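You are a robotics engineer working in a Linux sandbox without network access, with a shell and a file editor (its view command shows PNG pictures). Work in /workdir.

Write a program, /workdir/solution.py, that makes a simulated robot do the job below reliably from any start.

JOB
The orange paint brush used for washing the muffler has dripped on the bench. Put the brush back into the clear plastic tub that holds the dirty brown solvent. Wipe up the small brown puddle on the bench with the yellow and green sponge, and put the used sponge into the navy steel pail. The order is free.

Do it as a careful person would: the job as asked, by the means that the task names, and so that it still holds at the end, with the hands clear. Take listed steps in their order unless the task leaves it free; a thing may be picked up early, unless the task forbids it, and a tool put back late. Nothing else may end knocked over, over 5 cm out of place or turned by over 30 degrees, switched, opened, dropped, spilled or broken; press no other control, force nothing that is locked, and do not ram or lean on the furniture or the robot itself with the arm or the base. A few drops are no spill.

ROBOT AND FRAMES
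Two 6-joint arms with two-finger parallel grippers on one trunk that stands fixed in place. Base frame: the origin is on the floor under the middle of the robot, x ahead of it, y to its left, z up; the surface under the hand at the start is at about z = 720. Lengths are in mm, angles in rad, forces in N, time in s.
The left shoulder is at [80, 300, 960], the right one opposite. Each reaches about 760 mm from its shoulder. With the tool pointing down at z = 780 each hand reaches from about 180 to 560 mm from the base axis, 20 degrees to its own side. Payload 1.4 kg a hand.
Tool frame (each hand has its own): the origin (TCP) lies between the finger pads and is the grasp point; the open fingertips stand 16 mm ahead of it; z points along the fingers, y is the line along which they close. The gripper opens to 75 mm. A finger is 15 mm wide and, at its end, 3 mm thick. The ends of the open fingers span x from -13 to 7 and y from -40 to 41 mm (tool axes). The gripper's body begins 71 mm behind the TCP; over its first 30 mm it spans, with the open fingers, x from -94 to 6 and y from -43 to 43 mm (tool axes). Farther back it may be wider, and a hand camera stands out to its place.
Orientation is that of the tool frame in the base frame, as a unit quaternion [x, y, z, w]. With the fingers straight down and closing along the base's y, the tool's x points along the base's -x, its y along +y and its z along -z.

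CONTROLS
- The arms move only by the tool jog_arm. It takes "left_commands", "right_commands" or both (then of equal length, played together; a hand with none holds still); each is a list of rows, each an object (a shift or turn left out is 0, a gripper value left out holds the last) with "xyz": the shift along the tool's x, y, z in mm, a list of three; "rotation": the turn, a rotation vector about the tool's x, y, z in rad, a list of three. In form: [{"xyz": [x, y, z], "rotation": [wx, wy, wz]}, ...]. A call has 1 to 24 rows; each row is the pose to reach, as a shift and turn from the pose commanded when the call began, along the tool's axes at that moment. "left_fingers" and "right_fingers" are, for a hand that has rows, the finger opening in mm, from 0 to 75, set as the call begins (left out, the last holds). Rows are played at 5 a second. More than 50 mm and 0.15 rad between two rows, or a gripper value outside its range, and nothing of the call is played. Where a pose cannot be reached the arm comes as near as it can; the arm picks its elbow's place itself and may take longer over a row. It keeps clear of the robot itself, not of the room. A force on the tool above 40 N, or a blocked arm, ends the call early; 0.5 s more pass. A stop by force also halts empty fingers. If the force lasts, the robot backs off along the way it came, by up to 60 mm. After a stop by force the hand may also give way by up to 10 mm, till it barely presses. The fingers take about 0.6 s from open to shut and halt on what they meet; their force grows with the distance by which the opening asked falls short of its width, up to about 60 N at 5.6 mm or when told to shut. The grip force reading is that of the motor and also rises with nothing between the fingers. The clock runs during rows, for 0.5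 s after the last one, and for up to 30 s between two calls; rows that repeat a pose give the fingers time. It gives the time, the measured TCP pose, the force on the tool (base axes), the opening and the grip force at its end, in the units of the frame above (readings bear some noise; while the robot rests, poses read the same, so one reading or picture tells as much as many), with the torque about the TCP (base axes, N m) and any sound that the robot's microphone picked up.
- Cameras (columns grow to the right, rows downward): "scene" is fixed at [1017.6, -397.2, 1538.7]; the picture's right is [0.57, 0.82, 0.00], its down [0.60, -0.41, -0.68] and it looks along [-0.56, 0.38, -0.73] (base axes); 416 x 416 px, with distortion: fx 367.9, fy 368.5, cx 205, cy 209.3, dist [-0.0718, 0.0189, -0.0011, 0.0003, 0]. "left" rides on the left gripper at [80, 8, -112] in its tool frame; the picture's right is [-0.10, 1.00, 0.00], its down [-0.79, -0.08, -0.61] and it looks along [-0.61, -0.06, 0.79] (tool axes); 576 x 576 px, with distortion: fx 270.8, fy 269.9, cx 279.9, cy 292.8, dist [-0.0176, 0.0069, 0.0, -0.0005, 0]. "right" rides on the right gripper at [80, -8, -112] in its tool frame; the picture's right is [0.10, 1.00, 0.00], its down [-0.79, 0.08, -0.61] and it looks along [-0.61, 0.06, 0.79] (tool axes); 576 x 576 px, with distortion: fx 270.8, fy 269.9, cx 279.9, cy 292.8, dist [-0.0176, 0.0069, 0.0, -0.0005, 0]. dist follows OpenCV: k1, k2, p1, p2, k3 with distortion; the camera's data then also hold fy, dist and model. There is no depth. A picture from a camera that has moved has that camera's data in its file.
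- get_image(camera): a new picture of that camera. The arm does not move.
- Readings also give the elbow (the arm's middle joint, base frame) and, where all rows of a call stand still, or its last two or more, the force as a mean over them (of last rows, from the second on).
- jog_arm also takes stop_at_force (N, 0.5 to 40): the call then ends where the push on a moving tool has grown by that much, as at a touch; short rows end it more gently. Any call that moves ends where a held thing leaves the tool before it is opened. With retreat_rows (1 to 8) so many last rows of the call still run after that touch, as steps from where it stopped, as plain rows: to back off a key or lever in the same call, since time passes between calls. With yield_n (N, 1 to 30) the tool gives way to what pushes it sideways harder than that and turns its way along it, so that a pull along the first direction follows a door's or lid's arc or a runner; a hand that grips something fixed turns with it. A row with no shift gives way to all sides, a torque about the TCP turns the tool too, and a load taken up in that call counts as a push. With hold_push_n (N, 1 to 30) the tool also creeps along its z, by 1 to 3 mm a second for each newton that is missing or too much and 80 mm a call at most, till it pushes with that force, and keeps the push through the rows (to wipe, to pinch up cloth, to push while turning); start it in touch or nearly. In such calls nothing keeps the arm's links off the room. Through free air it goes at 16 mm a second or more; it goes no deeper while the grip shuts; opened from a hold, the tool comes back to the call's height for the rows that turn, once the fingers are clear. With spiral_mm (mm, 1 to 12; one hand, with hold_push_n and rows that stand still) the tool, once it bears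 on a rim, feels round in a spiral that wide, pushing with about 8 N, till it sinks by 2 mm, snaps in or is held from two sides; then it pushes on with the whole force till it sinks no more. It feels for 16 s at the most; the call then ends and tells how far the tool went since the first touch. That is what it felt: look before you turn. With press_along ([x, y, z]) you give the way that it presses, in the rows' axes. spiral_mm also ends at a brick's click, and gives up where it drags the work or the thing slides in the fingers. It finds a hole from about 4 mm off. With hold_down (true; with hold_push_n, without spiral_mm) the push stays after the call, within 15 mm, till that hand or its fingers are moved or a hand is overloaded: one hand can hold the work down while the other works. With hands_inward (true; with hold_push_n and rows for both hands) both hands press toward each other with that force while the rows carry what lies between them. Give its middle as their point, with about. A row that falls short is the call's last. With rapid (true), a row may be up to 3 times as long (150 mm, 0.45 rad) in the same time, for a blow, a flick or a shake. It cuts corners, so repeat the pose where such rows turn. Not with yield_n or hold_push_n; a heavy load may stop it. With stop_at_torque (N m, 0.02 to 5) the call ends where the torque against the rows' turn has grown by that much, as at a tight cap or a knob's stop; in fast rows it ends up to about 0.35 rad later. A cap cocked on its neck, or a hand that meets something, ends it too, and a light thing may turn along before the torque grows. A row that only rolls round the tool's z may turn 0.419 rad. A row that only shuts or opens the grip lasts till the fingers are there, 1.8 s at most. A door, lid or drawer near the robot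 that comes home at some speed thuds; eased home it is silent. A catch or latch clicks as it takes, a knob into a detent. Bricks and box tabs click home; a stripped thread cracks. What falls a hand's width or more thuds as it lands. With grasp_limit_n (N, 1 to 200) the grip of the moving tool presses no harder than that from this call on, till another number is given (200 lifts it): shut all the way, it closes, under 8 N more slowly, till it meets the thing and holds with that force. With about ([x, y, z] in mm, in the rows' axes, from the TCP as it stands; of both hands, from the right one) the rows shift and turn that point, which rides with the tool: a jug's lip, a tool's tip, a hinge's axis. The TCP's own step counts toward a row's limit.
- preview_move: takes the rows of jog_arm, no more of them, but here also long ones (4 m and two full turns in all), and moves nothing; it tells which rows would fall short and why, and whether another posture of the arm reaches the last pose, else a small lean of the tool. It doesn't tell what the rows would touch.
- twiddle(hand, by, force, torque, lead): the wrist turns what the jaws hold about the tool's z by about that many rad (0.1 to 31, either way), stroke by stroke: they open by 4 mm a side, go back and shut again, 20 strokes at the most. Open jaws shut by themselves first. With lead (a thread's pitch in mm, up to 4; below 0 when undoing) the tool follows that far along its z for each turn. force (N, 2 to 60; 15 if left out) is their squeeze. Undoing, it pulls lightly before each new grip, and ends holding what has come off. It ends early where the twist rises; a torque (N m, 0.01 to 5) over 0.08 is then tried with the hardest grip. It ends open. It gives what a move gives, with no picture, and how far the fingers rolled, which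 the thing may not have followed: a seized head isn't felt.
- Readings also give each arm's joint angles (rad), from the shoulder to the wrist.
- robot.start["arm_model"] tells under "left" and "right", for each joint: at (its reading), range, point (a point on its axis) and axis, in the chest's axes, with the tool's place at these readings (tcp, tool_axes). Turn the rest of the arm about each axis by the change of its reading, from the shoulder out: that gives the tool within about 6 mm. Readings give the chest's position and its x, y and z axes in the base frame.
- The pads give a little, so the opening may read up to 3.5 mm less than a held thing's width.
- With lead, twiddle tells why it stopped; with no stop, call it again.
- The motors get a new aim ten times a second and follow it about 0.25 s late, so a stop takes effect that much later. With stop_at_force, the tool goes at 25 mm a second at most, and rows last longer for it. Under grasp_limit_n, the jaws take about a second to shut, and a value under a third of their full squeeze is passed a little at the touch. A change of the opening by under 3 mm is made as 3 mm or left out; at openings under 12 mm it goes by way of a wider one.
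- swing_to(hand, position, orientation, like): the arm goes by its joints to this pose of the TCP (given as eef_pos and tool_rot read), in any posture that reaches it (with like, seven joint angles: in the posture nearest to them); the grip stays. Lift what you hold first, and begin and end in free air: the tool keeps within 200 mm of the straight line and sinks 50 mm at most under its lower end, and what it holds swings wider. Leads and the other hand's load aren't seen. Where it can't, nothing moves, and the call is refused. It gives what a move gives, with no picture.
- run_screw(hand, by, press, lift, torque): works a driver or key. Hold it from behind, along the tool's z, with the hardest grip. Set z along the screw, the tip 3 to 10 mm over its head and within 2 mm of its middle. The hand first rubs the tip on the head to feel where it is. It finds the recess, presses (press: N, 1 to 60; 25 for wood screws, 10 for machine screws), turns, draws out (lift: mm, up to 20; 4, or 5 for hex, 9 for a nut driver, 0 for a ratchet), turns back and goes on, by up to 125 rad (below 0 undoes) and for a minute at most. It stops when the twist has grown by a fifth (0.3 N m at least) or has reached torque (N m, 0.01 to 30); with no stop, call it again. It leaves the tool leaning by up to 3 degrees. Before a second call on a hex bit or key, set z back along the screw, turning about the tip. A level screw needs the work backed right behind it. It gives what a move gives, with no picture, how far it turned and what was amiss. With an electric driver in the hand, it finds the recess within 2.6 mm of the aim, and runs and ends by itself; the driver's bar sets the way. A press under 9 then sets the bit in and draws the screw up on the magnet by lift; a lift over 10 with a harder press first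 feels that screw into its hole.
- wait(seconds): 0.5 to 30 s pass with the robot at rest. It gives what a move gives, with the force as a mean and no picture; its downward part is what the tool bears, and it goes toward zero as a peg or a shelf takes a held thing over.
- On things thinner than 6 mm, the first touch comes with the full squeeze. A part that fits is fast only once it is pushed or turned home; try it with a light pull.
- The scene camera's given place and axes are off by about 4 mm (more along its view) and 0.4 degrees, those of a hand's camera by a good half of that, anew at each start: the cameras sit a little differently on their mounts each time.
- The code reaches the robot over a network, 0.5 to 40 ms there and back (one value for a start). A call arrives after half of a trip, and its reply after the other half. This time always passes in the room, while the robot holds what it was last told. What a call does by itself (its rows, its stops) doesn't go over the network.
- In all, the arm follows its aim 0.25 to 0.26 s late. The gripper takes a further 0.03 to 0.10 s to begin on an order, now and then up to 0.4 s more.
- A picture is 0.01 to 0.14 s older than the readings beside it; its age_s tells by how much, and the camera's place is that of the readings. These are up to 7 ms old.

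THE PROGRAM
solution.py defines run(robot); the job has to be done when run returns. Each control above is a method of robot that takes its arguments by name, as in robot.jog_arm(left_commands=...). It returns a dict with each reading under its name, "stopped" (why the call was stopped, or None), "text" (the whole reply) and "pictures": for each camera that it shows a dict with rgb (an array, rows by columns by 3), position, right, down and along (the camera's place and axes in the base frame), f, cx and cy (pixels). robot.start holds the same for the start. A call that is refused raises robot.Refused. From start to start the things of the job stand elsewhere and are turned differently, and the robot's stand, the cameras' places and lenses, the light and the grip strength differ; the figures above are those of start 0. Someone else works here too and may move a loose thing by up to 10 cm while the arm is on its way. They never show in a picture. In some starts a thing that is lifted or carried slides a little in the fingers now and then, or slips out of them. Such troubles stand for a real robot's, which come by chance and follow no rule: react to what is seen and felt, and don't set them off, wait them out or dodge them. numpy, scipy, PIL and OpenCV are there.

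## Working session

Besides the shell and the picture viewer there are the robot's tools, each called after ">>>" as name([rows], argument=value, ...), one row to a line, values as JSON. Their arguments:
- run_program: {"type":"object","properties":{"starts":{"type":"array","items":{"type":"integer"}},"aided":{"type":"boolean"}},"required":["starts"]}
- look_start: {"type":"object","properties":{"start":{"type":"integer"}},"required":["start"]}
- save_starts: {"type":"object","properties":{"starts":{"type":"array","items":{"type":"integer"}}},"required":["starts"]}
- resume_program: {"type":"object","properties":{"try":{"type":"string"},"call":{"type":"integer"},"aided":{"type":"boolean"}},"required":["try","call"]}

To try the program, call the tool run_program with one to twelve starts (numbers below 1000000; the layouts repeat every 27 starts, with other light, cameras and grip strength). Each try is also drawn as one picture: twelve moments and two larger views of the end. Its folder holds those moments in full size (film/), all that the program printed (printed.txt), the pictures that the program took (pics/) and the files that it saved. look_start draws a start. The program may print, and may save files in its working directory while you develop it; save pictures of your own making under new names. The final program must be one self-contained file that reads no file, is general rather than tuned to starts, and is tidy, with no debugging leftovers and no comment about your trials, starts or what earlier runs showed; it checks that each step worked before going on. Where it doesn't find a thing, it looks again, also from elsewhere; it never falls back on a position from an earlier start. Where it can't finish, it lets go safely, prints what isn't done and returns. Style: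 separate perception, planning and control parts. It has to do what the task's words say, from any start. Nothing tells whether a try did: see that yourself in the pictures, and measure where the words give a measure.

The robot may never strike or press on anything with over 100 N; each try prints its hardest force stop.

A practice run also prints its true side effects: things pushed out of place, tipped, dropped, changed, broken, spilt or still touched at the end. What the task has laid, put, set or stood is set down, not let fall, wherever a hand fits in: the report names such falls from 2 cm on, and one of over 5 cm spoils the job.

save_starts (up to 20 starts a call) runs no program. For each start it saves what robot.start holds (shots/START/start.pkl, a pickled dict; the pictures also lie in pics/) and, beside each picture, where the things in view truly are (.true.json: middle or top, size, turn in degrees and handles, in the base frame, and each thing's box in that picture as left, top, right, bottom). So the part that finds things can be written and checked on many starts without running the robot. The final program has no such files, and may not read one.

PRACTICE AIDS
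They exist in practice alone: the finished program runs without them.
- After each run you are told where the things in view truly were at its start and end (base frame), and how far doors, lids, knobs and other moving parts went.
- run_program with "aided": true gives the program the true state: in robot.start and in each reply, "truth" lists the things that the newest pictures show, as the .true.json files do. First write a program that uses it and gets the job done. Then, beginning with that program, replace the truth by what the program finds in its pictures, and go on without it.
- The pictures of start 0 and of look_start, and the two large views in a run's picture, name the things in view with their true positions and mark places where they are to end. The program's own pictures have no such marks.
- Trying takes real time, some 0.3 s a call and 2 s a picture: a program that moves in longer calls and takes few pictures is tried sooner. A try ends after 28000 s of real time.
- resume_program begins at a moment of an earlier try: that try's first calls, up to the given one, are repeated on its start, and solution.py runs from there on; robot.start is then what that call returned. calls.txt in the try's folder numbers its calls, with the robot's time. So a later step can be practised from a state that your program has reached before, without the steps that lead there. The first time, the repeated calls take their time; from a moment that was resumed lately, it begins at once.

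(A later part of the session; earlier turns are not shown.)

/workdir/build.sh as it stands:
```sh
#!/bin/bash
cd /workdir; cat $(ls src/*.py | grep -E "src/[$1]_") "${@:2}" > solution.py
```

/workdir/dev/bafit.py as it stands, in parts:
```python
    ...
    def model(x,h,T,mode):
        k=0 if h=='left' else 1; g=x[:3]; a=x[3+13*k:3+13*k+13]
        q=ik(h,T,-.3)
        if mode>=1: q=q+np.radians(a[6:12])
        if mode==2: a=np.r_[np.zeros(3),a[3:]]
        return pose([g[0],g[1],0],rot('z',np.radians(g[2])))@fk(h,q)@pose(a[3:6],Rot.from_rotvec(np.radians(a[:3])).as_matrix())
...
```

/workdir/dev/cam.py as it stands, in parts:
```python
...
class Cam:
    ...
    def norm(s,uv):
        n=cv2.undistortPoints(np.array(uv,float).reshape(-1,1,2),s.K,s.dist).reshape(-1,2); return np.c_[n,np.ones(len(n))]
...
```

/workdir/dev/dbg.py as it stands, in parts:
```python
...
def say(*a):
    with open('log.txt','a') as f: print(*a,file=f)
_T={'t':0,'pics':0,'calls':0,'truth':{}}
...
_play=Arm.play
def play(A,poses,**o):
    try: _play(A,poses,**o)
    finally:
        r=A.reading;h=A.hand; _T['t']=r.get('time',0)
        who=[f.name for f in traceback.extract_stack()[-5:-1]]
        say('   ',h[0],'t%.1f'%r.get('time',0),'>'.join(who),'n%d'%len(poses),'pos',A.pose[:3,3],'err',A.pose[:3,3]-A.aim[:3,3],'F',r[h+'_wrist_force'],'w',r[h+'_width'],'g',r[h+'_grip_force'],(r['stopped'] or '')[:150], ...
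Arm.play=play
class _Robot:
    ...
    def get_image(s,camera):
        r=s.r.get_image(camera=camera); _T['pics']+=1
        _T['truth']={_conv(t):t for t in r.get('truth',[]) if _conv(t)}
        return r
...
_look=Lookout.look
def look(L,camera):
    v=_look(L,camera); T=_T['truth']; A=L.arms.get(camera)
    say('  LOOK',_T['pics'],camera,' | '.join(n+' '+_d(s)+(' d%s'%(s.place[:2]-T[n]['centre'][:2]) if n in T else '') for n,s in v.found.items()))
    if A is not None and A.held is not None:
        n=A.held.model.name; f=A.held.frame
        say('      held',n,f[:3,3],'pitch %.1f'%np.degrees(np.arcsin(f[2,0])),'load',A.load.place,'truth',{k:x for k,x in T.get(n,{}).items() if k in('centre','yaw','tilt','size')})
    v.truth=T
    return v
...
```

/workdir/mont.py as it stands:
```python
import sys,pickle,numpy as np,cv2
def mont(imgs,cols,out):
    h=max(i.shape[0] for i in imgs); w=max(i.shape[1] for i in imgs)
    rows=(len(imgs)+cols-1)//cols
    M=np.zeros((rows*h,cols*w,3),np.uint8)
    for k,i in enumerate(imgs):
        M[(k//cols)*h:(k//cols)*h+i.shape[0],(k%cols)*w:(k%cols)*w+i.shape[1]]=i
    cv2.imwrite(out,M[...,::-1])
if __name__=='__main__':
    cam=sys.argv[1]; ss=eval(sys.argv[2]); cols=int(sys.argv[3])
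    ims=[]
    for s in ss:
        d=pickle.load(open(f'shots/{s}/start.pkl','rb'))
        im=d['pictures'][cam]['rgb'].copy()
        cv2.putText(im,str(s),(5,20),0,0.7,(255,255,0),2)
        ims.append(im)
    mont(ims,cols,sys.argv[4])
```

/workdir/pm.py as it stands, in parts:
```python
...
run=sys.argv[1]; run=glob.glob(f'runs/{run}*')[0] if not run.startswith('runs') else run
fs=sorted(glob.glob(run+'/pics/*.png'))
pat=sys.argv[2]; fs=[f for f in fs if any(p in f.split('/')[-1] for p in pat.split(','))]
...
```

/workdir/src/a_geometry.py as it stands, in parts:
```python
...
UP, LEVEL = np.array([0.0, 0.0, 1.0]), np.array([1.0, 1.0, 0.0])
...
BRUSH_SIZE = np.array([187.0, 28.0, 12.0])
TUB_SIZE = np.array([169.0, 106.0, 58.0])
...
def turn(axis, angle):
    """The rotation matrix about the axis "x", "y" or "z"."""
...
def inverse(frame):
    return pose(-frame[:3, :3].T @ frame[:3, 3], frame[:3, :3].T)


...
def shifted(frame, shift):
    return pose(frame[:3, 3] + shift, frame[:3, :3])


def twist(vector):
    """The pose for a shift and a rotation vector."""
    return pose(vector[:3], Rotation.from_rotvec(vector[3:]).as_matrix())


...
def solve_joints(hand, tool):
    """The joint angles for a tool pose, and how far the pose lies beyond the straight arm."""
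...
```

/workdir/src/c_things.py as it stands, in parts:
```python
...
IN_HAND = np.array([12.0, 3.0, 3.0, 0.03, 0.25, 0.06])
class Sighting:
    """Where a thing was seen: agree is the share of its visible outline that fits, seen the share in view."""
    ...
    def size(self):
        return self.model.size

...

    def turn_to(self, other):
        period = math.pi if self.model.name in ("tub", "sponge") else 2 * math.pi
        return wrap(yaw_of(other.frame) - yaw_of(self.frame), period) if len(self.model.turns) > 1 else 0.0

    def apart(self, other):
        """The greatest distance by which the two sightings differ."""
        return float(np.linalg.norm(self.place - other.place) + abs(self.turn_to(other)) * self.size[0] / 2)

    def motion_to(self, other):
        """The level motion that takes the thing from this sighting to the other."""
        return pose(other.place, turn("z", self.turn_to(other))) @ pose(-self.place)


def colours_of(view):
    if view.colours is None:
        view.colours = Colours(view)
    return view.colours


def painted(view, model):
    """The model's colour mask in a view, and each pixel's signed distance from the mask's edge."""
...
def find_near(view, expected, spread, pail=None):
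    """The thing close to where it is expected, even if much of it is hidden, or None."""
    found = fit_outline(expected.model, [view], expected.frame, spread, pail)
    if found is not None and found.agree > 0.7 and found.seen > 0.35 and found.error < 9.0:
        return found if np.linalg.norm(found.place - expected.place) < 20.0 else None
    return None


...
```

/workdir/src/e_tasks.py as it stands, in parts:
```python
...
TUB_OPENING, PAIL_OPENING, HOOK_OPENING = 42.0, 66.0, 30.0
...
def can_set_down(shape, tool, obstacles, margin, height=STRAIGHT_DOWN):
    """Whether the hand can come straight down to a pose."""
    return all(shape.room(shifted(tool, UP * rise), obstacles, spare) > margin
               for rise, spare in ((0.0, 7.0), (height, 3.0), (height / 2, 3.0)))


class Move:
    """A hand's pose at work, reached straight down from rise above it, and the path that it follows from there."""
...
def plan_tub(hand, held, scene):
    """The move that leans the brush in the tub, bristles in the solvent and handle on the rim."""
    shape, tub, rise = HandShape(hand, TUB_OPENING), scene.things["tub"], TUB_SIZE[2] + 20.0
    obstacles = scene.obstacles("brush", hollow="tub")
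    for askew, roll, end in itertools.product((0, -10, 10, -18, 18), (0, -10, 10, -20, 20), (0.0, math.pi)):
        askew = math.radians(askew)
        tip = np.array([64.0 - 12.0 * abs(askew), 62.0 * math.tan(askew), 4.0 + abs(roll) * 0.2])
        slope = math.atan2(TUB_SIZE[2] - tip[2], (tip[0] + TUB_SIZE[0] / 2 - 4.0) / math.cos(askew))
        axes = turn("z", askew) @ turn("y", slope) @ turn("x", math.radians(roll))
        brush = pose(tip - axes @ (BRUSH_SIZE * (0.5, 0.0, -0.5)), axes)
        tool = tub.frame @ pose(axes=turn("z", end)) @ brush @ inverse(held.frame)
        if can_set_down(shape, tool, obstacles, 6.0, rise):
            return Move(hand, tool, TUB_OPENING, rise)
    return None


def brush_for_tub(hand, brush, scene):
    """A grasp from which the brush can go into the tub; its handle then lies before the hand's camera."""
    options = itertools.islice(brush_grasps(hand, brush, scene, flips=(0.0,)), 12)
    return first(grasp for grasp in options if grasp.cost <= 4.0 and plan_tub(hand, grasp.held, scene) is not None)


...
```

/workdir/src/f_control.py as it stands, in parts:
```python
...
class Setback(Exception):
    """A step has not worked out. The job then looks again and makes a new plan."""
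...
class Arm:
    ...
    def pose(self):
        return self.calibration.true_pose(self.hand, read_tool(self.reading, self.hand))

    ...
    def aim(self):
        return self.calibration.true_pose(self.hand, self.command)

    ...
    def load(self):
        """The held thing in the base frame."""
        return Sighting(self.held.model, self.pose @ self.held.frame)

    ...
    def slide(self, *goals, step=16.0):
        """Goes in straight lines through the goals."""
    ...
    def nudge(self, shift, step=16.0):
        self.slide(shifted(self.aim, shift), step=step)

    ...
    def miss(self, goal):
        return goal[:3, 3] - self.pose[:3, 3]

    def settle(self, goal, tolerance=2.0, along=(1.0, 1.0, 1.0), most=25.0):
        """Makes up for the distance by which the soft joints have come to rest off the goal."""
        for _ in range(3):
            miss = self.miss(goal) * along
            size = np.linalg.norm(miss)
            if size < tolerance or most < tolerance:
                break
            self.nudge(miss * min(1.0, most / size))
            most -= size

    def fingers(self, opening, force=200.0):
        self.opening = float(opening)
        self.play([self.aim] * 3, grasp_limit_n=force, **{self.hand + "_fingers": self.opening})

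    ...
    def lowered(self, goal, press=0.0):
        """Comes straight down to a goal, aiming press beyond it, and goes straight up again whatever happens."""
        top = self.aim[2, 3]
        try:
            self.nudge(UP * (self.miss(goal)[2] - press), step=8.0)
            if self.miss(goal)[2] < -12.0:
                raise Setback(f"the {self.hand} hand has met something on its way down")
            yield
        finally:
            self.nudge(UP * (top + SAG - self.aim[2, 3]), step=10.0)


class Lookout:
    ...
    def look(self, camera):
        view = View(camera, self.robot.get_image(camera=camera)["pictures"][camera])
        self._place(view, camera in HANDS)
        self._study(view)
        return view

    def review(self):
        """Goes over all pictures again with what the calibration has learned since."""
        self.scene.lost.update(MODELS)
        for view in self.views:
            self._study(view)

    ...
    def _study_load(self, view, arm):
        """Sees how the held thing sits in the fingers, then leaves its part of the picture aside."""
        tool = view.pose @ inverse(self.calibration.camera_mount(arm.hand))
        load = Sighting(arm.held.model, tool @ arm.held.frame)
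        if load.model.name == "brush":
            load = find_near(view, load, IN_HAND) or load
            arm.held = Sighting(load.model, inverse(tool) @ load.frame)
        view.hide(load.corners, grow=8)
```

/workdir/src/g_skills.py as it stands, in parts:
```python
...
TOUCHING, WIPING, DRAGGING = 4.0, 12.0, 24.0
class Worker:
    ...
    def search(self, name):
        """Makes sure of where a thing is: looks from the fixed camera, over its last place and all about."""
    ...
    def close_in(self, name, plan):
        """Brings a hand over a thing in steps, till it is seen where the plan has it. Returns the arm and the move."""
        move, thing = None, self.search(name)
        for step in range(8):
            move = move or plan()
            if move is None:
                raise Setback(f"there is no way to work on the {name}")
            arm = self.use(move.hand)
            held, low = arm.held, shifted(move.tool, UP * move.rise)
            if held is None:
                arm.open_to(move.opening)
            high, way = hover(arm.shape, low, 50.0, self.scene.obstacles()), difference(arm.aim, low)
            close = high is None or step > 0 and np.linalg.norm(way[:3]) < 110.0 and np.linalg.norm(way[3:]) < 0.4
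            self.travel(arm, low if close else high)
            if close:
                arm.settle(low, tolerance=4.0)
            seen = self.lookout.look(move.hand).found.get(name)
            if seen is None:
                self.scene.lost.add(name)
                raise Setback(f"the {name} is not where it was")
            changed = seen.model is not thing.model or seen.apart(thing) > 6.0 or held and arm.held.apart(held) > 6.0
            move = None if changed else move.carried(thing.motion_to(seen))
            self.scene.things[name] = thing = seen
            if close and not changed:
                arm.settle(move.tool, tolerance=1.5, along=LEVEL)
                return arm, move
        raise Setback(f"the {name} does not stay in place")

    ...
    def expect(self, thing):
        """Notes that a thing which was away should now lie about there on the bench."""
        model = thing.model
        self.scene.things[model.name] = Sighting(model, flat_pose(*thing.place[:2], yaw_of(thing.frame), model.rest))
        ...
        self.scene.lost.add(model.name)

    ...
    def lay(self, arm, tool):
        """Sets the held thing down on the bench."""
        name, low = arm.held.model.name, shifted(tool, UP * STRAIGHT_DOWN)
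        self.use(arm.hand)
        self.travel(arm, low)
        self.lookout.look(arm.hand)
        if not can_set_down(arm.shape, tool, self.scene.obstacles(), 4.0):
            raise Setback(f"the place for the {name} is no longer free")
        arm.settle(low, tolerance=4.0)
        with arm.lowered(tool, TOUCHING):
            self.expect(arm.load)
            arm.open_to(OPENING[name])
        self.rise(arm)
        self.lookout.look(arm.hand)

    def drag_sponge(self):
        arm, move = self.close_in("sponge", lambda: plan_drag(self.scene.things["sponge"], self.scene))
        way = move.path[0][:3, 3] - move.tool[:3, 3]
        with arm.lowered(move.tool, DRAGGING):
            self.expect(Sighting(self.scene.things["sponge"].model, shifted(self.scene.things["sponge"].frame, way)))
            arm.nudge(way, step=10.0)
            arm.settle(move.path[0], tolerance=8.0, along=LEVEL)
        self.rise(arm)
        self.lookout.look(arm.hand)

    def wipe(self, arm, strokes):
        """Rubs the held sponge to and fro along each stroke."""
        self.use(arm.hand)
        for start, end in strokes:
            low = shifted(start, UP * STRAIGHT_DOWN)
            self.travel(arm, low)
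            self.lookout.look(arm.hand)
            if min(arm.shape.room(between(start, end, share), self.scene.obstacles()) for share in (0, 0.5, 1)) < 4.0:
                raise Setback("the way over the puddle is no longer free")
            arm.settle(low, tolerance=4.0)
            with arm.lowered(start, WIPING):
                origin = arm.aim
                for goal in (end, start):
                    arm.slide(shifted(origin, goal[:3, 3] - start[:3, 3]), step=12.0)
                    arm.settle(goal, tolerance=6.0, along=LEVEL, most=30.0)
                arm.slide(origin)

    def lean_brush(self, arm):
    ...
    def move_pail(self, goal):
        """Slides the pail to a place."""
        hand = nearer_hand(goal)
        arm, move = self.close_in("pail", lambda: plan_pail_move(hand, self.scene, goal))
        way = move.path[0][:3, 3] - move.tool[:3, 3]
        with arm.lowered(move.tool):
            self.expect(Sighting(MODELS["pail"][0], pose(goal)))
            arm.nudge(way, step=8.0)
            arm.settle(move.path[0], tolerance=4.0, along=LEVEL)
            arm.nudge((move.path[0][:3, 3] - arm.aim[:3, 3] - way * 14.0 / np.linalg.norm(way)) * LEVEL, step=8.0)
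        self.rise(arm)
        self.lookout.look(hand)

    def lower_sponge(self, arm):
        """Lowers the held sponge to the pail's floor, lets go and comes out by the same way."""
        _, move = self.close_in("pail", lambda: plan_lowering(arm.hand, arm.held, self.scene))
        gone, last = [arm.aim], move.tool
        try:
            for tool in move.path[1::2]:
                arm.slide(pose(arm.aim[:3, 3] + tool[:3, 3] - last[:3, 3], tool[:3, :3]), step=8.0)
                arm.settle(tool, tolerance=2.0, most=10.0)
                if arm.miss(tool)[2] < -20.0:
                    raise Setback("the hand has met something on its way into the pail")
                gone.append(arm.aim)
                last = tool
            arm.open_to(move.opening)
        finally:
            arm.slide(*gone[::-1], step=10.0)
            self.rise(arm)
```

```bash
cd /workdir && python - <<'E'
p='src/c_things.py'; s=open(p).read()
old=s[s.index('    def turn_to(self'):s.index('def colours_of')]
s=s.replace(old,'''    def turn_to(self, other):
        """The least rotation vector that brings the thing's length in line with the other sighting."""
        here, there = self.frame[:3, 0], other.frame[:3, 0]
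        if self.model.name == "pail":
            return np.zeros(3)
        if self.model.name != "brush" and here @ there < 0:
            there = -there
        axis = np.cross(here, there)
        return axis * math.atan2(np.linalg.norm(axis), here @ there) / (np.linalg.norm(axis) + 1e-12)

    def apart(self, other):
        """The greatest distance by which the two sightings differ."""
        return float(np.linalg.norm(self.place - other.place) + np.linalg.norm(self.turn_to(other)) * self.size[0] / 2)

    def motion_to(self, other):
        """The motion that takes the thing from this sighting to the other."""
        return twist(np.r_[other.place, self.turn_to(other)]) @ pose(-self.place)


''')
s=s.replace("found.seen > 0.35 and","found.seen > 0.2 and")
open(p,'w').write(s)

p='src/e_tasks.py'; s=open(p).read()
old=s[s.index('    for askew, roll, end in'):s.index('def brush_for_tub')]
s=s.replace(old,'''    for askew, roll in itertools.product(np.radians([0, -10, 10, -18, 18]), (0, -10, 10, -20, 20)):
        tip = np.array([64.0 - 12.0 * abs(askew), 62.0 * math.tan(askew), 4.0 + abs(roll) * 0.2])
        slope = math.atan2(TUB_SIZE[2] - tip[2], (tip[0] + TUB_SIZE[0] / 2 - 4.0) / math.cos(askew))
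        axes = turn("z", askew) @ turn("y", slope) @ turn("x", math.radians(roll))
        brush = pose(tip - axes @ (BRUSH_SIZE * (0.5, 0.0, -0.5)), axes)
        tools = [tub.frame @ pose(axes=turn("z", end)) @ brush @ inverse(held.frame) for end in (0.0, math.pi)]
        for tool in sorted(tools, key=lambda tool: abs(solve_joints(hand, tool)[0][5])):
            if can_set_down(shape, tool, obstacles, 6.0, rise):
                return Move(hand, tool, TUB_OPENING, rise)
    return None


''')
open(p,'w').write(s)

p='src/f_control.py'; s=open(p).read()
old=s[s.index('    def settle(self'):s.index('    def fingers(')]
s=s.replace(old,'''    def follow(self, goal, press=0.0):
        """Goes on to a goal, aiming beyond it by as much as the soft joints are trailing."""
        self.slide(shifted(goal, np.clip(self.miss(self.aim), -8.0, 8.0) - UP * press), step=8.0)

    def haul(self, goal, tolerance, step=10.0):
        """Goes level to a goal against friction, and makes up for what that has held the hand back."""
        way = self.miss(goal) * LEVEL
        self.nudge((goal[:3, 3] - self.aim[:3, 3]) * LEVEL, step)
        short = self.miss(goal) @ way / np.linalg.norm(way)
        if short > 45.0:
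            raise Setback(f"something holds the {self.hand} hand back")
        if short > tolerance:
            self.nudge(way * short / np.linalg.norm(way), step)

''')
s=s.replace('''            self.nudge(UP * (self.miss(goal)[2] - press), step=8.0)
''','''            self.follow(shifted(goal, UP * 15.0))
            self.follow(goal, press)
''')
s=s.replace('''            load = find_near(view, load, IN_HAND) or load
            arm.held = Sighting(load.model, inverse(tool) @ load.frame)
''','''            found = find_near(view, load, IN_HAND)
            if found is not None and found.apart(load) > 10.0:
                load, arm.held = found, Sighting(found.model, inverse(tool) @ found.frame)
''')
s=s.replace('''    def review(self):''','''    def sight(self, name, hand):
        """A fresh sighting of a thing from that hand or, if it has a poor view, from the fixed camera; or None."""
        found = [self.look(hand).found.get(name)]
        if found[0] is None or found[0].error > 5.0:
            found.append(self.look("scene").found.get(name))
        return min(filter(None, found), key=lambda each: each.error, default=None)

    def review(self):''')
open(p,'w').write(s)

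p='src/g_skills.py'; s=open(p).read()
s=s.replace('''            if close:
                arm.settle(low, tolerance=4.0)
            seen = self.lookout.look(move.hand).found.get(name)
''','''            seen = self.lookout.sight(name, move.hand)
''')
s=s.replace("seen.apart(thing) > 6.0 or held and arm.held.apart(held) > 6.0","seen.apart(thing) > 7.0 or arm.held is not held")
s=s.replace("                arm.settle(move.tool, tolerance=1.5, along=LEVEL)\n","")
s=s.replace("        arm.settle(low, tolerance=4.0)\n        with arm.lowered(tool","        with arm.lowered(tool")
s=s.replace("            arm.settle(low, tolerance=4.0)\n","")
s=s.replace('''        way = move.path[0][:3, 3] - move.tool[:3, 3]
        with arm.lowered(move.tool, DRAGGING):
            self.expect(Sighting(self.scene.things["sponge"].model, shifted(self.scene.things["sponge"].frame, way)))
            arm.nudge(way, step=10.0)
            arm.settle(move.path[0], tolerance=8.0, along=LEVEL)
''','''        sponge = self.scene.things["sponge"]
        with arm.lowered(move.tool, DRAGGING):
            self.expect(Sighting(sponge.model, move.path[0] @ inverse(move.tool) @ sponge.frame))
            arm.haul(move.path[0], 8.0)
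''')
s=s.replace('''                origin = arm.aim
                for goal in (end, start):
                    arm.slide(shifted(origin, goal[:3, 3] - start[:3, 3]), step=12.0)
                    arm.settle(goal, tolerance=6.0, along=LEVEL, most=30.0)
                arm.slide(origin)
''','''                origin = arm.aim
                for goal in (end, start):
                    arm.haul(goal, 6.0, step=12.0)
                arm.slide(origin)
''')
s=s.replace('''            arm.nudge(way, step=8.0)
            arm.settle(move.path[0], tolerance=4.0, along=LEVEL)
''','''            arm.haul(move.path[0], 5.0, step=8.0)
''')
s=s.replace('''        gone, last = [arm.aim], move.tool
''','''        gone = [arm.aim]
''')
s=s.replace('''                arm.slide(pose(arm.aim[:3, 3] + tool[:3, 3] - last[:3, 3], tool[:3, :3]), step=8.0)
                arm.settle(tool, tolerance=2.0, most=10.0)
''','''                arm.follow(tool)
''').replace("                last = tool\n","")
s=s.replace("for tool in move.path[1::2]:","for tool in move.path[:1] + move.path[1::2]:")
open(p,'w').write(s)

p='dev/dbg.py'; s=open(p).read()
s=s.replace('''    try: _play(A,poses,**o)''','''    t0=_time.time()
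    try: _play(A,poses,**o)''').replace("'n%d'%len(poses),","'n%d'%len(poses),'R%.1f'%(_time.time()-t0),")
s=s.replace("        r=s.r.get_image(camera=camera); _T['pics']+=1","        t0=_time.time(); r=s.r.get_image(camera=camera); _T['pics']+=1; _T['gi']=_time.time()-t0")
s=s.replace("    v=_look(L,camera); T","    t0=_time.time(); v=_look(L,camera); T").replace("say('  LOOK',_T['pics'],camera,","say('  LOOK',_T['pics'],camera,'R%.1f/%.1f'%(_T['gi'],_time.time()-t0),")
open(p,'w').write(s)
E
grep -n settle src/*; ./build.sh a-h dev/dbg.py && python -c "import solution"
```

```text
(no output)
```

>>> run_program(starts=[108,110,114,116])

```text
start 108: the program ran to its end; ended at 263 s after 170 calls; force stops 0; side effects: sponge was dropped, not set down; sponge was let fall 9 cm into its place; picture: runs/017_start108/film.png
truly, at the start (base frame, mm): orange paint brush middle [449.0, -155.0, 726.0], turned -38.0 degrees; clear plastic tub middle [409.0, 238.0, 749.0], turned 17.0 degrees; sponge middle [616.0, 162.0, 736.0]; navy steel pail middle [696.0, -130.0, 795.0], turned -110.0 degrees; chrome heat shield middle [725.0, 285.0, 728.0], turned -76.0 degrees; exhaust paint lid middle [725.0, 155.0, 722.0], turned -90.0 degrees
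truly, at the end (base frame, mm): orange paint brush middle [406.0, 257.0, 760.0], turned -73.0 degrees; clear plastic tub middle [409.0, 238.0, 749.0], turned 17.0 degrees; sponge middle [651.0, -116.0, 740.0]; navy steel pail middle [683.0, -128.0, 795.0], turned -111.0 degrees
t264 real1462 pics50

start 110: the program ran to its end; ended at 371 s after 250 calls; force stops 0; side effects: none; picture: runs/017_start110/film.png
truly, at the start (base frame, mm): orange paint brush middle [411.0, -172.0, 726.0], turned -146.0 degrees; clear plastic tub middle [526.0, 257.0, 749.0], turned 26.0 degrees; sponge middle [654.0, -6.0, 736.0]; navy steel pail middle [627.0, -194.0, 795.0], turned -4.0 degrees; chrome heat shield middle [725.0, 235.0, 728.0], turned -76.0 degrees; exhaust paint lid middle [725.0, 105.0, 722.0], turned -90.0 degrees
truly, at the end (base frame, mm): orange paint brush middle [532.0, 236.0, 761.0], turned 108.0 degrees; clear plastic tub middle [526.0, 257.0, 749.0], turned 26.0 degrees; sponge middle [605.0, -196.0, 756.0]; navy steel pail middle [611.0, -195.0, 795.0], turned -1.0 degrees
t371 real1861 pics77

start 114: the program ran to its end; ended at 285 s after 186 calls; force stops 0; side effects: none; picture: runs/017_start114/film.png
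truly, at the start (base frame, mm): orange paint brush middle [386.0, -253.0, 726.0], turned 46.0 degrees; clear plastic tub middle [450.0, 240.0, 749.0], turned 33.0 degrees; sponge middle [608.0, 155.0, 736.0]; navy steel pail middle [685.0, -108.0, 795.0], turned -159.0 degrees; chrome heat shield middle [725.0, 235.0, 728.0], turned -76.0 degrees; exhaust paint lid middle [725.0, 105.0, 722.0], turned -90.0 degrees
truly, at the end (base frame, mm): orange paint brush middle [444.0, 258.0, 760.0], turned -56.0 degrees; clear plastic tub middle [450.0, 240.0, 749.0], turned 33.0 degrees; sponge middle [654.0, -97.0, 740.0]; navy steel pail middle [673.0, -113.0, 795.0], turned -151.0 degrees
t285 real1514 pics54

start 116: the program ran to its end; ended at 378 s after 280 calls; force stops 0; side effects: none; picture: runs/017_start116/film.png
truly, at the start (base frame, mm): orange paint brush middle [390.0, -185.0, 726.0], turned 122.0 degrees; clear plastic tub middle [414.0, 203.0, 749.0], turned -144.0 degrees; sponge middle [591.0, 74.0, 736.0]; navy steel pail middle [588.0, -176.0, 795.0], turned 77.0 degrees; chrome heat shield middle [725.0, 235.0, 728.0], turned -76.0 degrees; exhaust paint lid middle [725.0, 105.0, 722.0], turned -90.0 degrees
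truly, at the end (base frame, mm): orange paint brush middle [403.0, 218.0, 760.0], turned -53.0 degrees; clear plastic tub middle [414.0, 203.0, 749.0], turned -144.0 degrees; sponge middle [561.0, -185.0, 740.0]; navy steel pail middle [583.0, -171.0, 795.0], turned 75.0 degrees
t378 real2204 pics95
```

```bash
cd /workdir; cut -c1-190 runs/017_start108/log.txt | sed -n '/take sponge/,$p' | tail -75 | cut -c1-165
```

```text
<< bin_sponge False
>> bin_sponge t186
>> take sponge t186
  plan sponge ('right', array([394.9,  22.1, 751. ]), 'lean 0', 'cost 0.0') 0.1s
    r t188.9 close_in>close_in>open_to>fingers n3 R7.9 pos [ 485.7 -213.4  950.6] err [-1.3 -0.2 -7. ] F [3.0, -0.3, -1.0] w 74.9 g 0.0  
    r t192.7 close_in>close_in>travel>swing n16 R10.0 pos [416.9 -13.1 912.2] err [-0.1 -1.1  4.6] F [-1.4, -1.8, 0.8] w 74.9 g 0.1  
  LOOK 34 scene R1.8/2.0 pail [ 533.9 -162.9  720. ] y173 a1.00 s1.00 e4.5
    r t194.4 close_in>close_in>travel>swing n5 R4.8 pos [403.2  28.  881.4] err [ 0.2 -0.6  3.6] F [-3.1, -3.2, -0.1] w 74.9 g 0.0  
  LOOK 35 scene R1.3/1.4 pail [ 533.8 -162.9  720. ] y120 a1.00 s1.00 e4.5
    r t195.6 close_in>close_in>travel>swing n3 R3.5 pos [395.4  22.7 838.5] err [0.5 0.7 5.5] F [-2.0, -1.7, 0.8] w 74.9 g 0.1  
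  LOOK 36 right R1.5/2.4 sponge [403.5  -1.6 736. ] y108 a0.89 s1.00 e2.0
    r t197.6 close_in>close_in>travel>swing n3 R5.4 pos [397.9  24.9 790. ] err [2.4 1.8 7. ] F [0.8, -0.5, 1.5] w 74.9 g 0.0  
  LOOK 37 right R1.5/2.4 sponge [404.1  -1.3 736. ] y108 a0.94 s1.00 e1.7
    r t200.1 __enter__>lowered>follow>slide n5 R9.4 pos [396.1  23.2 765.9] err [2.4 1.6 7. ] F [-1.4, -0.1, 2.2] w 74.9 g 0.1  
    r t201.2 __enter__>lowered>follow>slide n3 R6.1 pos [396.6  23.  750.7] err [3.  1.2 6.6] F [-2.5, -2.0, 1.6] w 74.9 g 0.0  
    r t204.5 bin_sponge>g>take>fingers n3 R25.7 pos [395.9  24.3 750.7] err [2.3 2.5 6.6] F [-4.1, -3.6, 2.7] w 42.6 g 6.2  
    r t206.2 __exit__>lowered>nudge>slide n6 R14.8 pos [390.2  18.9 786.3] err [-3.5 -3.  -6.8] F [0.2, -0.9, -1.7] w 34.6 g 6.6  
  LOOK 38 right R3.7/4.5 
      held sponge [-27.   -0.   14.4] pitch 0.5 load [398.2  -6.7 772. ] truth {}
<< bin_sponge False
>> bin_sponge t206
>> lower_sponge t206
  plan pail ('right', array([ 493.2, -174.9,  923.5]), 'lean 9', 'cost 7.7') 0.1s
    r t208.5 close_in>close_in>travel>swing n4 R17.3 pos [414.8  38.9 821.4] err [-4.  -3.5 -9.1] F [-0.2, -0.7, -1.8] w 34.6 g 6.3  
  LOOK 39 scene R1.9/1.9 pail [ 533.8 -162.5  720. ] y172 a1.00 s0.89 e4.5
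    r t210.1 close_in>close_in>travel>swing n5 R13.9 pos [445.2  62.8 877.1] err [-2.1 -2.6 -9.5] F [3.4, 1.5, -2.0] w 34.6 g 6.5  
  LOOK 40 scene R1.8/1.9 pail [ 533.5 -162.4  720. ] y127 a1.00 s1.00 e4.5
    r t216.3 close_in>close_in>travel>swing n26 R50.3 pos [ 478.2 -177.3  977.6] err [-0.6  1.7  4.1] F [-6.3, -1.9, -1.9] w 34.6 g 6.1  
  LOOK 41 right R2.3/3.1 pail [ 533.8 -162.6  720. ] y171 a1.00 s0.70 e2.1
      held sponge [-27.   -0.   14.4] pitch 0.5 load [ 506.1 -169.3  967.5] truth {}
    r t218.5 close_in>close_in>travel>swing n4 R15.7 pos [ 493.  -172.9  929.5] err [-0.   1.5  6. ] F [-2.6, -1.4, 0.8] w 34.6 g 6.3  
  LOOK 42 right R2.3/3.1 pail [ 533.9 -162.3  720. ] y170 a1.00 s0.67 e1.8
      held sponge [-27.   -0.   14.4] pitch 0.5 load [ 520.8 -164.9  919.6] truth {}
    r t220.9 g>lower_sponge>follow>slide n5 R18.1 pos [ 492.2 -174.1  903.6] err [-0.3  1.6  5.8] F [-3.9, -0.6, -0.1] w 34.6 g 6.2  
    r t222.2 g>lower_sponge>follow>slide n4 R11.0 pos [ 491.3 -175.2  881.8] err [-1.   0.8  3.4] F [-7.2, -1.1, -1.2] w 34.6 g 6.6  
    r t223.9 g>lower_sponge>follow>slide n6 R13.8 pos [ 491.3 -174.5  845.4] err [-0.9  1.   3.9] F [-6.3, -2.3, -0.2] w 34.6 g 6.0  
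    r t225.8 g>lower_sponge>follow>slide n7 R14.9 pos [ 491.2 -175.1  805. ] err [-0.3  0.7  3.6] F [-7.3, -1.2, -0.5] w 34.6 g 6.1  
    r t227.7 g>lower_sponge>follow>slide n7 R15.1 pos [ 493.7 -173.8  767.8] err [2.8 1.7 7. ] F [-0.1, 1.0, 1.3] w 34.6 g 6.1  
    r t229.0 g>lower_sponge>open_to>fingers n3 R8.8 pos [ 491.4 -174.2  764.4] err [0.5 1.3 3.5] F [-7.8, -2.1, 1.3] w 65.7 g 0.0  
    r t233.8 bin_sponge>g>lower_sponge>slide n21 R30.2 pos [ 491.9 -174.7  915.5] err [-1.  -0.3 -7.9] F [2.7, 1.0, -0.5] w 65.7 g 0.0  
    r t235.1 g>lower_sponge>rise>slide n4 R3.8 pos [ 478.1 -178.3  961.1] err [-0.4  0.2 -7.3] F [-0.6, 0.0, -1.9] w 65.7 g 0.0  
<< bin_sponge False
>> bin_sponge t235
    r t236.2 views_of>view_from>travel>swing n3 R4.0 pos [ 498.4 -172.7  921.8] err [ 0.  -0.  -4.3] F [6.3, 1.6, 0.2] w 65.7 g 0.0  
  LOOK 43 right R1.5/2.4 pail [ 533.9 -162.4  720. ] y171 a0.99 s0.79 e1.8
  = sponge_in_pail True
<< bin_sponge True
>> restore_pail t236
>> move_pail t236
  plan pail ('right', array([ 410.8, -189.9,  803. ]), 'lean 50', 'cost 0.0') 0.0s
    r t239.3 close_in>close_in>open_to>fingers n3 R7.7 pos [ 498.3 -172.8  921.3] err [ 0.  -0.1 -4.7] F [0.0, -0.6, -0.1] w 74.6 g 0.1  
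    r t241.2 close_in>close_in>travel>swing n7 R5.1 pos [ 414.6 -188.2  904.2] err [0.7 0.6 1.8] F [0.5, -0.3, 1.0] w 74.6 g 0.1  
  LOOK 44 scene R1.1/1.2 pail [ 533.6 -162.5  720. ] y170 a1.00 s1.00 e4.5
    r t242.2 close_in>close_in>travel>swing n2 R3.0 pos [ 411.9 -190.   888.2] err [ 1.2 -0.1  3.2] F [-1.0, 0.0, 1.1] w 74.6 g 0.0  
  LOOK 45 right R1.6/2.6 pail [ 536.8 -162.   720. ] y5 a0.93 s0.55 e6.3
  LOOK 46 scene R2.8/2.9 pail [ 533.6 -162.4  720. ] y132 a1.00 s1.00 e4.5
    r t244.4 close_in>close_in>travel>swing n3 R3.2 pos [ 412.7 -189.7  839.9] err [2.2 0.2 4.9] F [0.6, -0.1, 2.8] w 74.6 g 0.1  
  LOOK 47 right R1.4/2.4 
  LOOK 48 scene R3.1/3.2 pail [ 533.8 -162.4  720. ] y116 a1.00 s0.93 e4.6
    r t246.8 __enter__>lowered>follow>slide n4 R2.8 pos [ 410.3 -190.2  816.2] err [ 1.9 -0.2  3.1] F [0.4, -0.2, 2.2] w 74.6 g 0.1  
    r t247.9 __enter__>lowered>follow>slide n3 R2.9 pos [ 410.2 -189.7  802.8] err [ 1.5 -0.1  3. ] F [-1.2, -0.9, 2.9] w 74.6 g 0.0  
    r t253.2 move_pail>haul>nudge>slide n24 R18.7 pos [ 574.8 -151.2  797. ] err [-8.6  0.1 -2.8] F [-5.6, -1.0, 2.0] w 74.9 g 0.4  
    r t254.3 move_pail>haul>nudge>slide n3 R6.6 pos [ 581.5 -149.7  794.7] err [-10.1  -0.1  -5.1] F [-6.9, -1.3, 1.7] w 74.9 g 0.8  
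    r t255.6 g>move_pail>nudge>slide n4 R5.1 pos [ 567.8 -153.2  793.3] err [-2.   1.2 -6.6] F [5.0, 1.5, -1.5] w 74.6 g 0.1  
    r t257.3 __exit__>lowered>nudge>slide n6 R4.9 pos [ 566.5 -154.   836.3] err [-3.3  0.4 -8.7] F [-1.3, 1.1, -2.9] w 74.6 g 0.1  
    r t258.6 g>move_pail>rise>slide n4 R3.6 pos [ 566.7 -153.7  880. ] err [ -3.    0.7 -10. ] F [-1.1, -0.4, -1.3] w 74.6 g 0.0  
  LOOK 49 right R3.0/3.9 pail [ 680.1 -124.5  720. ] y17 a0.85 s0.44 e8.1
<< restore_pail False
>> restore_pail t259
<< restore_pail True
>> clear_hands t259
    r t260.7 clear_hands>park>travel>swing n3 R5.1 pos [ 550.2 -189.8  889.3] err [ 3.6  1.7 -1.9] F [1.3, 0.9, 0.1] w 74.6 g 0.1  
  LOOK 50 scene R1.2/1.3 pail [ 678.2 -124.   720. ] y17 a1.00 s1.00 e4.3
    r t263.5 clear_hands>park>travel>swing n11 R6.7 pos [ 321.2 -339.8  925.3] err [1.2 0.2 0.3] F [0.4, 0.9, -0.7] w 74.6 g 0.0  
<< clear_hands True
```

```bash
cd /workdir && cat > dev/rt.py <<'E'
import re,sys,glob
for f in sorted(glob.glob('runs/%s*/log.txt'%sys.argv[1])):
    L=open(f).read().split('\n'); pl=gi=lk=0; n=0; last=0; sim=0; rows=0
    for l in L:
        m=re.search(r' t([\d.]+) \S+ n(\d+) R([\d.]+)',l)
        if m: pl+=float(m[3]); rows+=int(m[2]); n+=1
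        m=re.search(r'LOOK \d+ \w+ R([\d.]+)/([\d.]+)',l)
        if m: gi+=float(m[1]); lk+=float(m[2])
    print(f,'play %.0f (n %d rows %d) getimage %.0f look %.0f'%(pl,n,rows,gi,lk))
E
python dev/rt.py 017; head -30 runs/017_start108/log.txt | cut -c1-120
```

```text
runs/017_start108/log.txt play 1328 (n 118 rows 807) getimage 104 look 130
runs/017_start110/log.txt play 1654 (n 171 rows 1074) getimage 161 look 199
runs/017_start114/log.txt play 1369 (n 131 rows 853) getimage 113 look 141
runs/017_start116/log.txt play 1964 (n 184 rows 1076) getimage 197 look 234
>> survey t0
    r t2.4 use>park>travel>swing n5 R6.6 pos [ 321.4 -340.2  925. ] err [ 1.4 -0.2 -0. ] F [3.2, 0.3, 1.4] w 74.9 g 0.0 
    l t4.9 survey>view_from>travel>swing n10 R6.5 pos [399.  192.1 923.9] err [-1.   2.1 -6.1] F [-0.2, 0.8, -1.9] w 74.
  LOOK 1 left R3.0/3.4 tub [404.3 239.4 720. ] y107 a0.98 s0.99 e1.9 | sponge [611.9 163.4 736. ] y87 a1.00 s0.64 e3.5
    l t8.4 survey>view_from>travel>swing n13 R9.8 pos [439.5  60.8 952.7] err [-0.5  0.8  2.7] F [-4.6, 2.8, -1.4] w 74.
  LOOK 2 left R2.6/3.1 pail [ 692.  -128.6  720. ] y109 a0.99 s0.48 e4.5 | tub [404.8 238.8 720. ] y107 a0.99 s1.00 e2.7
    l t11.1 survey>view_from>travel>swing n9 R7.3 pos [380.9  61.6 926.2] err [ 0.9  1.6 -3.8] F [2.0, -0.9, -2.0] w 74.
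  LOOK 3 left R2.4/2.7 tub [404.6 238.  720. ] y107 a0.99 s0.97 e2.2 | brush [ 446.8 -156.7  726. ] y-38 a0.98 s1.00 e3.
    l t14.2 use>park>travel>swing n11 R8.6 pos [319.4 340.9 923.8] err [-0.6  0.9 -1.2] F [3.6, 0.5, 0.9] w 74.9 g 0.1  
    r t16.7 survey>view_from>travel>swing n10 R8.2 pos [ 399.  -191.2  931.6] err [-1.  -1.2  1.6] F [-4.1, -2.5, -2.1] 
  LOOK 4 right R1.9/2.5 pail [ 692.5 -129.2  720. ] y95 a0.92 s0.34 e4.9 | brush [ 445.3 -152.6  726. ] y-38 a0.99 s1.00
    r t20.3 survey>view_from>travel>swing n13 R9.6 pos [440.1 -59.2 953.9] err [0.1 0.8 3.9] F [2.7, 1.5, 1.9] w 74.9 g 
  LOOK 5 right R2.7/3.1 pail [ 691.8 -129.9  720. ] y162 a0.97 s0.62 e4.5 | brush [ 445.6 -155.3  726. ] y-38 a0.99 s1.0
    r t23.1 survey>view_from>travel>swing n9 R7.6 pos [381.1 -62.4 926.2] err [ 1.1 -2.4 -3.8] F [5.1, 3.4, 1.2] w 74.9 
  LOOK 6 right R1.9/2.7 tub [404.2 237.1 720. ] y108 a0.93 s1.00 e4.7 | brush [ 445.9 -155.1  726. ] y-38 a0.99 s1.00 e2
  = find_puddle (1780, array([477.4,  85.3]), array([ 90., 102.]))
<< survey True
>> return_brush t23
>> take brush t23
  plan brush ('left', array([ 427.3, -140.7,  734.2]), 'lean 25', 'cost 2.5') 0.0s
    r t27.4 use>park>travel>swing n11 R11.0 pos [ 319.8 -339.8  924.6] err [-0.2  0.2 -0.4] F [3.1, -1.1, -0.8] w 74.9 g
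    l t28.7 close_in>close_in>open_to>fingers n3 R4.6 pos [319.7 340.1 923.6] err [-0.3  0.7 -1.3] F [2.8, 0.1, 1.3] w 5
    l t32.6 close_in>close_in>travel>swing n17 R10.9 pos [468.4 -51.6 853.5] err [0.6 1.  4.7] F [-2.7, 2.8, -0.2] w 50.
  LOOK 7 scene R1.9/2.0 pail [ 690.8 -129.2  720. ] y161 a0.99 s1.00 e4.2 | brush [ 442.1 -152.7  726. ] y-39 a0.98 s1.0
    l t34.3 close_in>close_in>travel>swing n5 R4.5 pos [ 429.3 -140.2  823.9] err [1.9 0.5 7.7] F [2.0, -1.2, 0.9] w 50.
  LOOK 8 left R1.9/2.2 brush [ 446.  -153.7  726. ] y-38 a0.93 s1.00 e1.9
    l t35.8 close_in>close_in>travel>swing n3 R4.3 pos [ 429.7 -139.8  773.4] err [ 2.3 -0.5  7.2] F [1.3, -1.5, 1.0] w 
  LOOK 9 left R1.6/2.0 brush [ 445.8 -153.2  726. ] y-38 a0.89 s1.00 e2.0
    l t37.7 __enter__>lowered>follow>slide n5 R5.0 pos [ 428.2 -139.5  750.9] err [ 3.3 -1.2  8.8] F [-0.9, 1.9, 1.3] w 
    l t39.0 __enter__>lowered>follow>slide n4 R4.3 pos [ 427.8 -139.5  735.9] err [ 3.9 -1.8 13.6] F [-2.9, 4.1, 3.2] w 
```

```bash
cd /workdir && cat > pn.py <<'E'
import sys,glob,cv2,numpy as np
from mont import mont
# pn.py SIZE run:look,look ...   (look numbers as in log.txt; f<k> = film frame)
S=int(sys.argv[1]); ims=[]
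for a in sys.argv[2:]:
    run,ks=a.split(':'); d=glob.glob(f'runs/{run.replace("_","_start")}')[0]
    fs=sorted(glob.glob(d+'/pics/*.png'),key=lambda f:int(f.split('/')[-1].split('_')[0]))[2:]; fl=sorted(glob.glob(d+'/film/*'))
    for k in ks.split(','):
        f=fl[int(k[1:])] if k[0]=='f' else fs[int(k)]
        im=cv2.resize(cv2.imread(f)[...,::-1],(S,S),interpolation=cv2.INTER_AREA); im=(255*(im/255.)**.7).astype(np.uint8).copy(); cv2.putText(im,run[4:]+' '+k+' '+f.split('/')[-1][:-4],(4,14),0,.5,(255,255,0),1); ims.append(im)
mont(ims,min(len(ims),1600//S),'v/a.png')
E
ls runs/017_start108/film; python pn.py 400 017_108:38,41,42,43 017_110:-20,-12,-10,-8; grep -n 'lower_sponge' -A0 runs/017_start1{10,14,16}/log.txt | grep -E 'open_to|>lower_sponge>slide' | cut -c1-200;  grep -E '^>>|EXC|=' runs/017_start110/log.txt | tr '\n' ';' | cut -c1-1800
```

```text
00_0s.png
01_27s.png
02_43s.png
03_54s.png
04_79s.png
05_107s.png
06_126s.png
07_161s.png
08_193s.png
09_210s.png
10_243s.png
11_263s.png
runs/017_start110/log.txt:286:    r t337.7 g>lower_sponge>open_to>fingers n3 R10.4 pos [ 509.3 -209.6  781. ] err [0.4 1.4 4.6] F [-5.2, 0.2, 0.8] w 66.2 g 0.2  
runs/017_start110/log.txt:287:    r t342.5 bin_sponge>g>lower_sponge>slide n21 R18.8 pos [ 508.9 -209.9  935.6] err [-0.9 -0.6 -7.8] F [0.0, -0.9, -2.0] w 66.2 g 0.0  
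runs/017_start114/log.txt:213:    r t249.5 g>lower_sponge>open_to>fingers n3 R7.6 pos [ 501.7 -119.1  763.9] err [2.9 1.4 5.4] F [0.5, 0.2, 0.9] w 65.9 g 0.1  
runs/017_start114/log.txt:214:    r t254.2 bin_sponge>g>lower_sponge>slide n21 R17.0 pos [ 499.3 -119.   917.5] err [-1.1 -0.2 -8.2] F [6.4, 1.5, 0.2] w 65.9 g 0.1  
runs/017_start116/log.txt:319:    r t346.3 g>lower_sponge>open_to>fingers n3 R9.7 pos [ 486.1 -213.3  764.8] err [1.4 0.6 3.8] F [-4.1, -1.6, 0.9] w 65.8 g 0.0  
runs/017_start116/log.txt:320:    r t351.0 bin_sponge>g>lower_sponge>slide n21 R19.7 pos [ 489.  -212.7  918.2] err [ 0.6 -0.5 -4.7] F [7.3, 1.5, 1.2] w 65.8 g 0.1  
>> survey t0;  = find_puddle (1597, array([489.1,  36. ]), array([86., 96.]));>> return_brush t24;>> take brush t24;>> lay t39;>> return_brush t52;>> take brush t52;>> lean_brush t72;>> return_brush t95;  = find_anyhow ('[535.8 240.3 761.8] y109 a0.98 s1.00 e4.8', 'pitch -19', None);>> wipe_puddle t102;>> drag_sponge t102;>> wipe_puddle t128;>> drag_sponge t132;>> wipe_puddle t157;>> drag_sponge t157;>> wipe_puddle t173;>> take sponge t173;>> wipe_puddle t196;>> wipe t196;>> lay t245;>> wipe_puddle t258;  = puddle_remains 0;>> bin_sponge t272;>> move_pail t272;>> bin_sponge t296;>> take sponge t296;>> bin_sponge t316;>> lower_sponge t316;>> bin_sponge t344;  = sponge_in_pail True;>> restore_pail t345;>> move_pail t345;>> restore_pail t366;>> clear_hands t366;
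```

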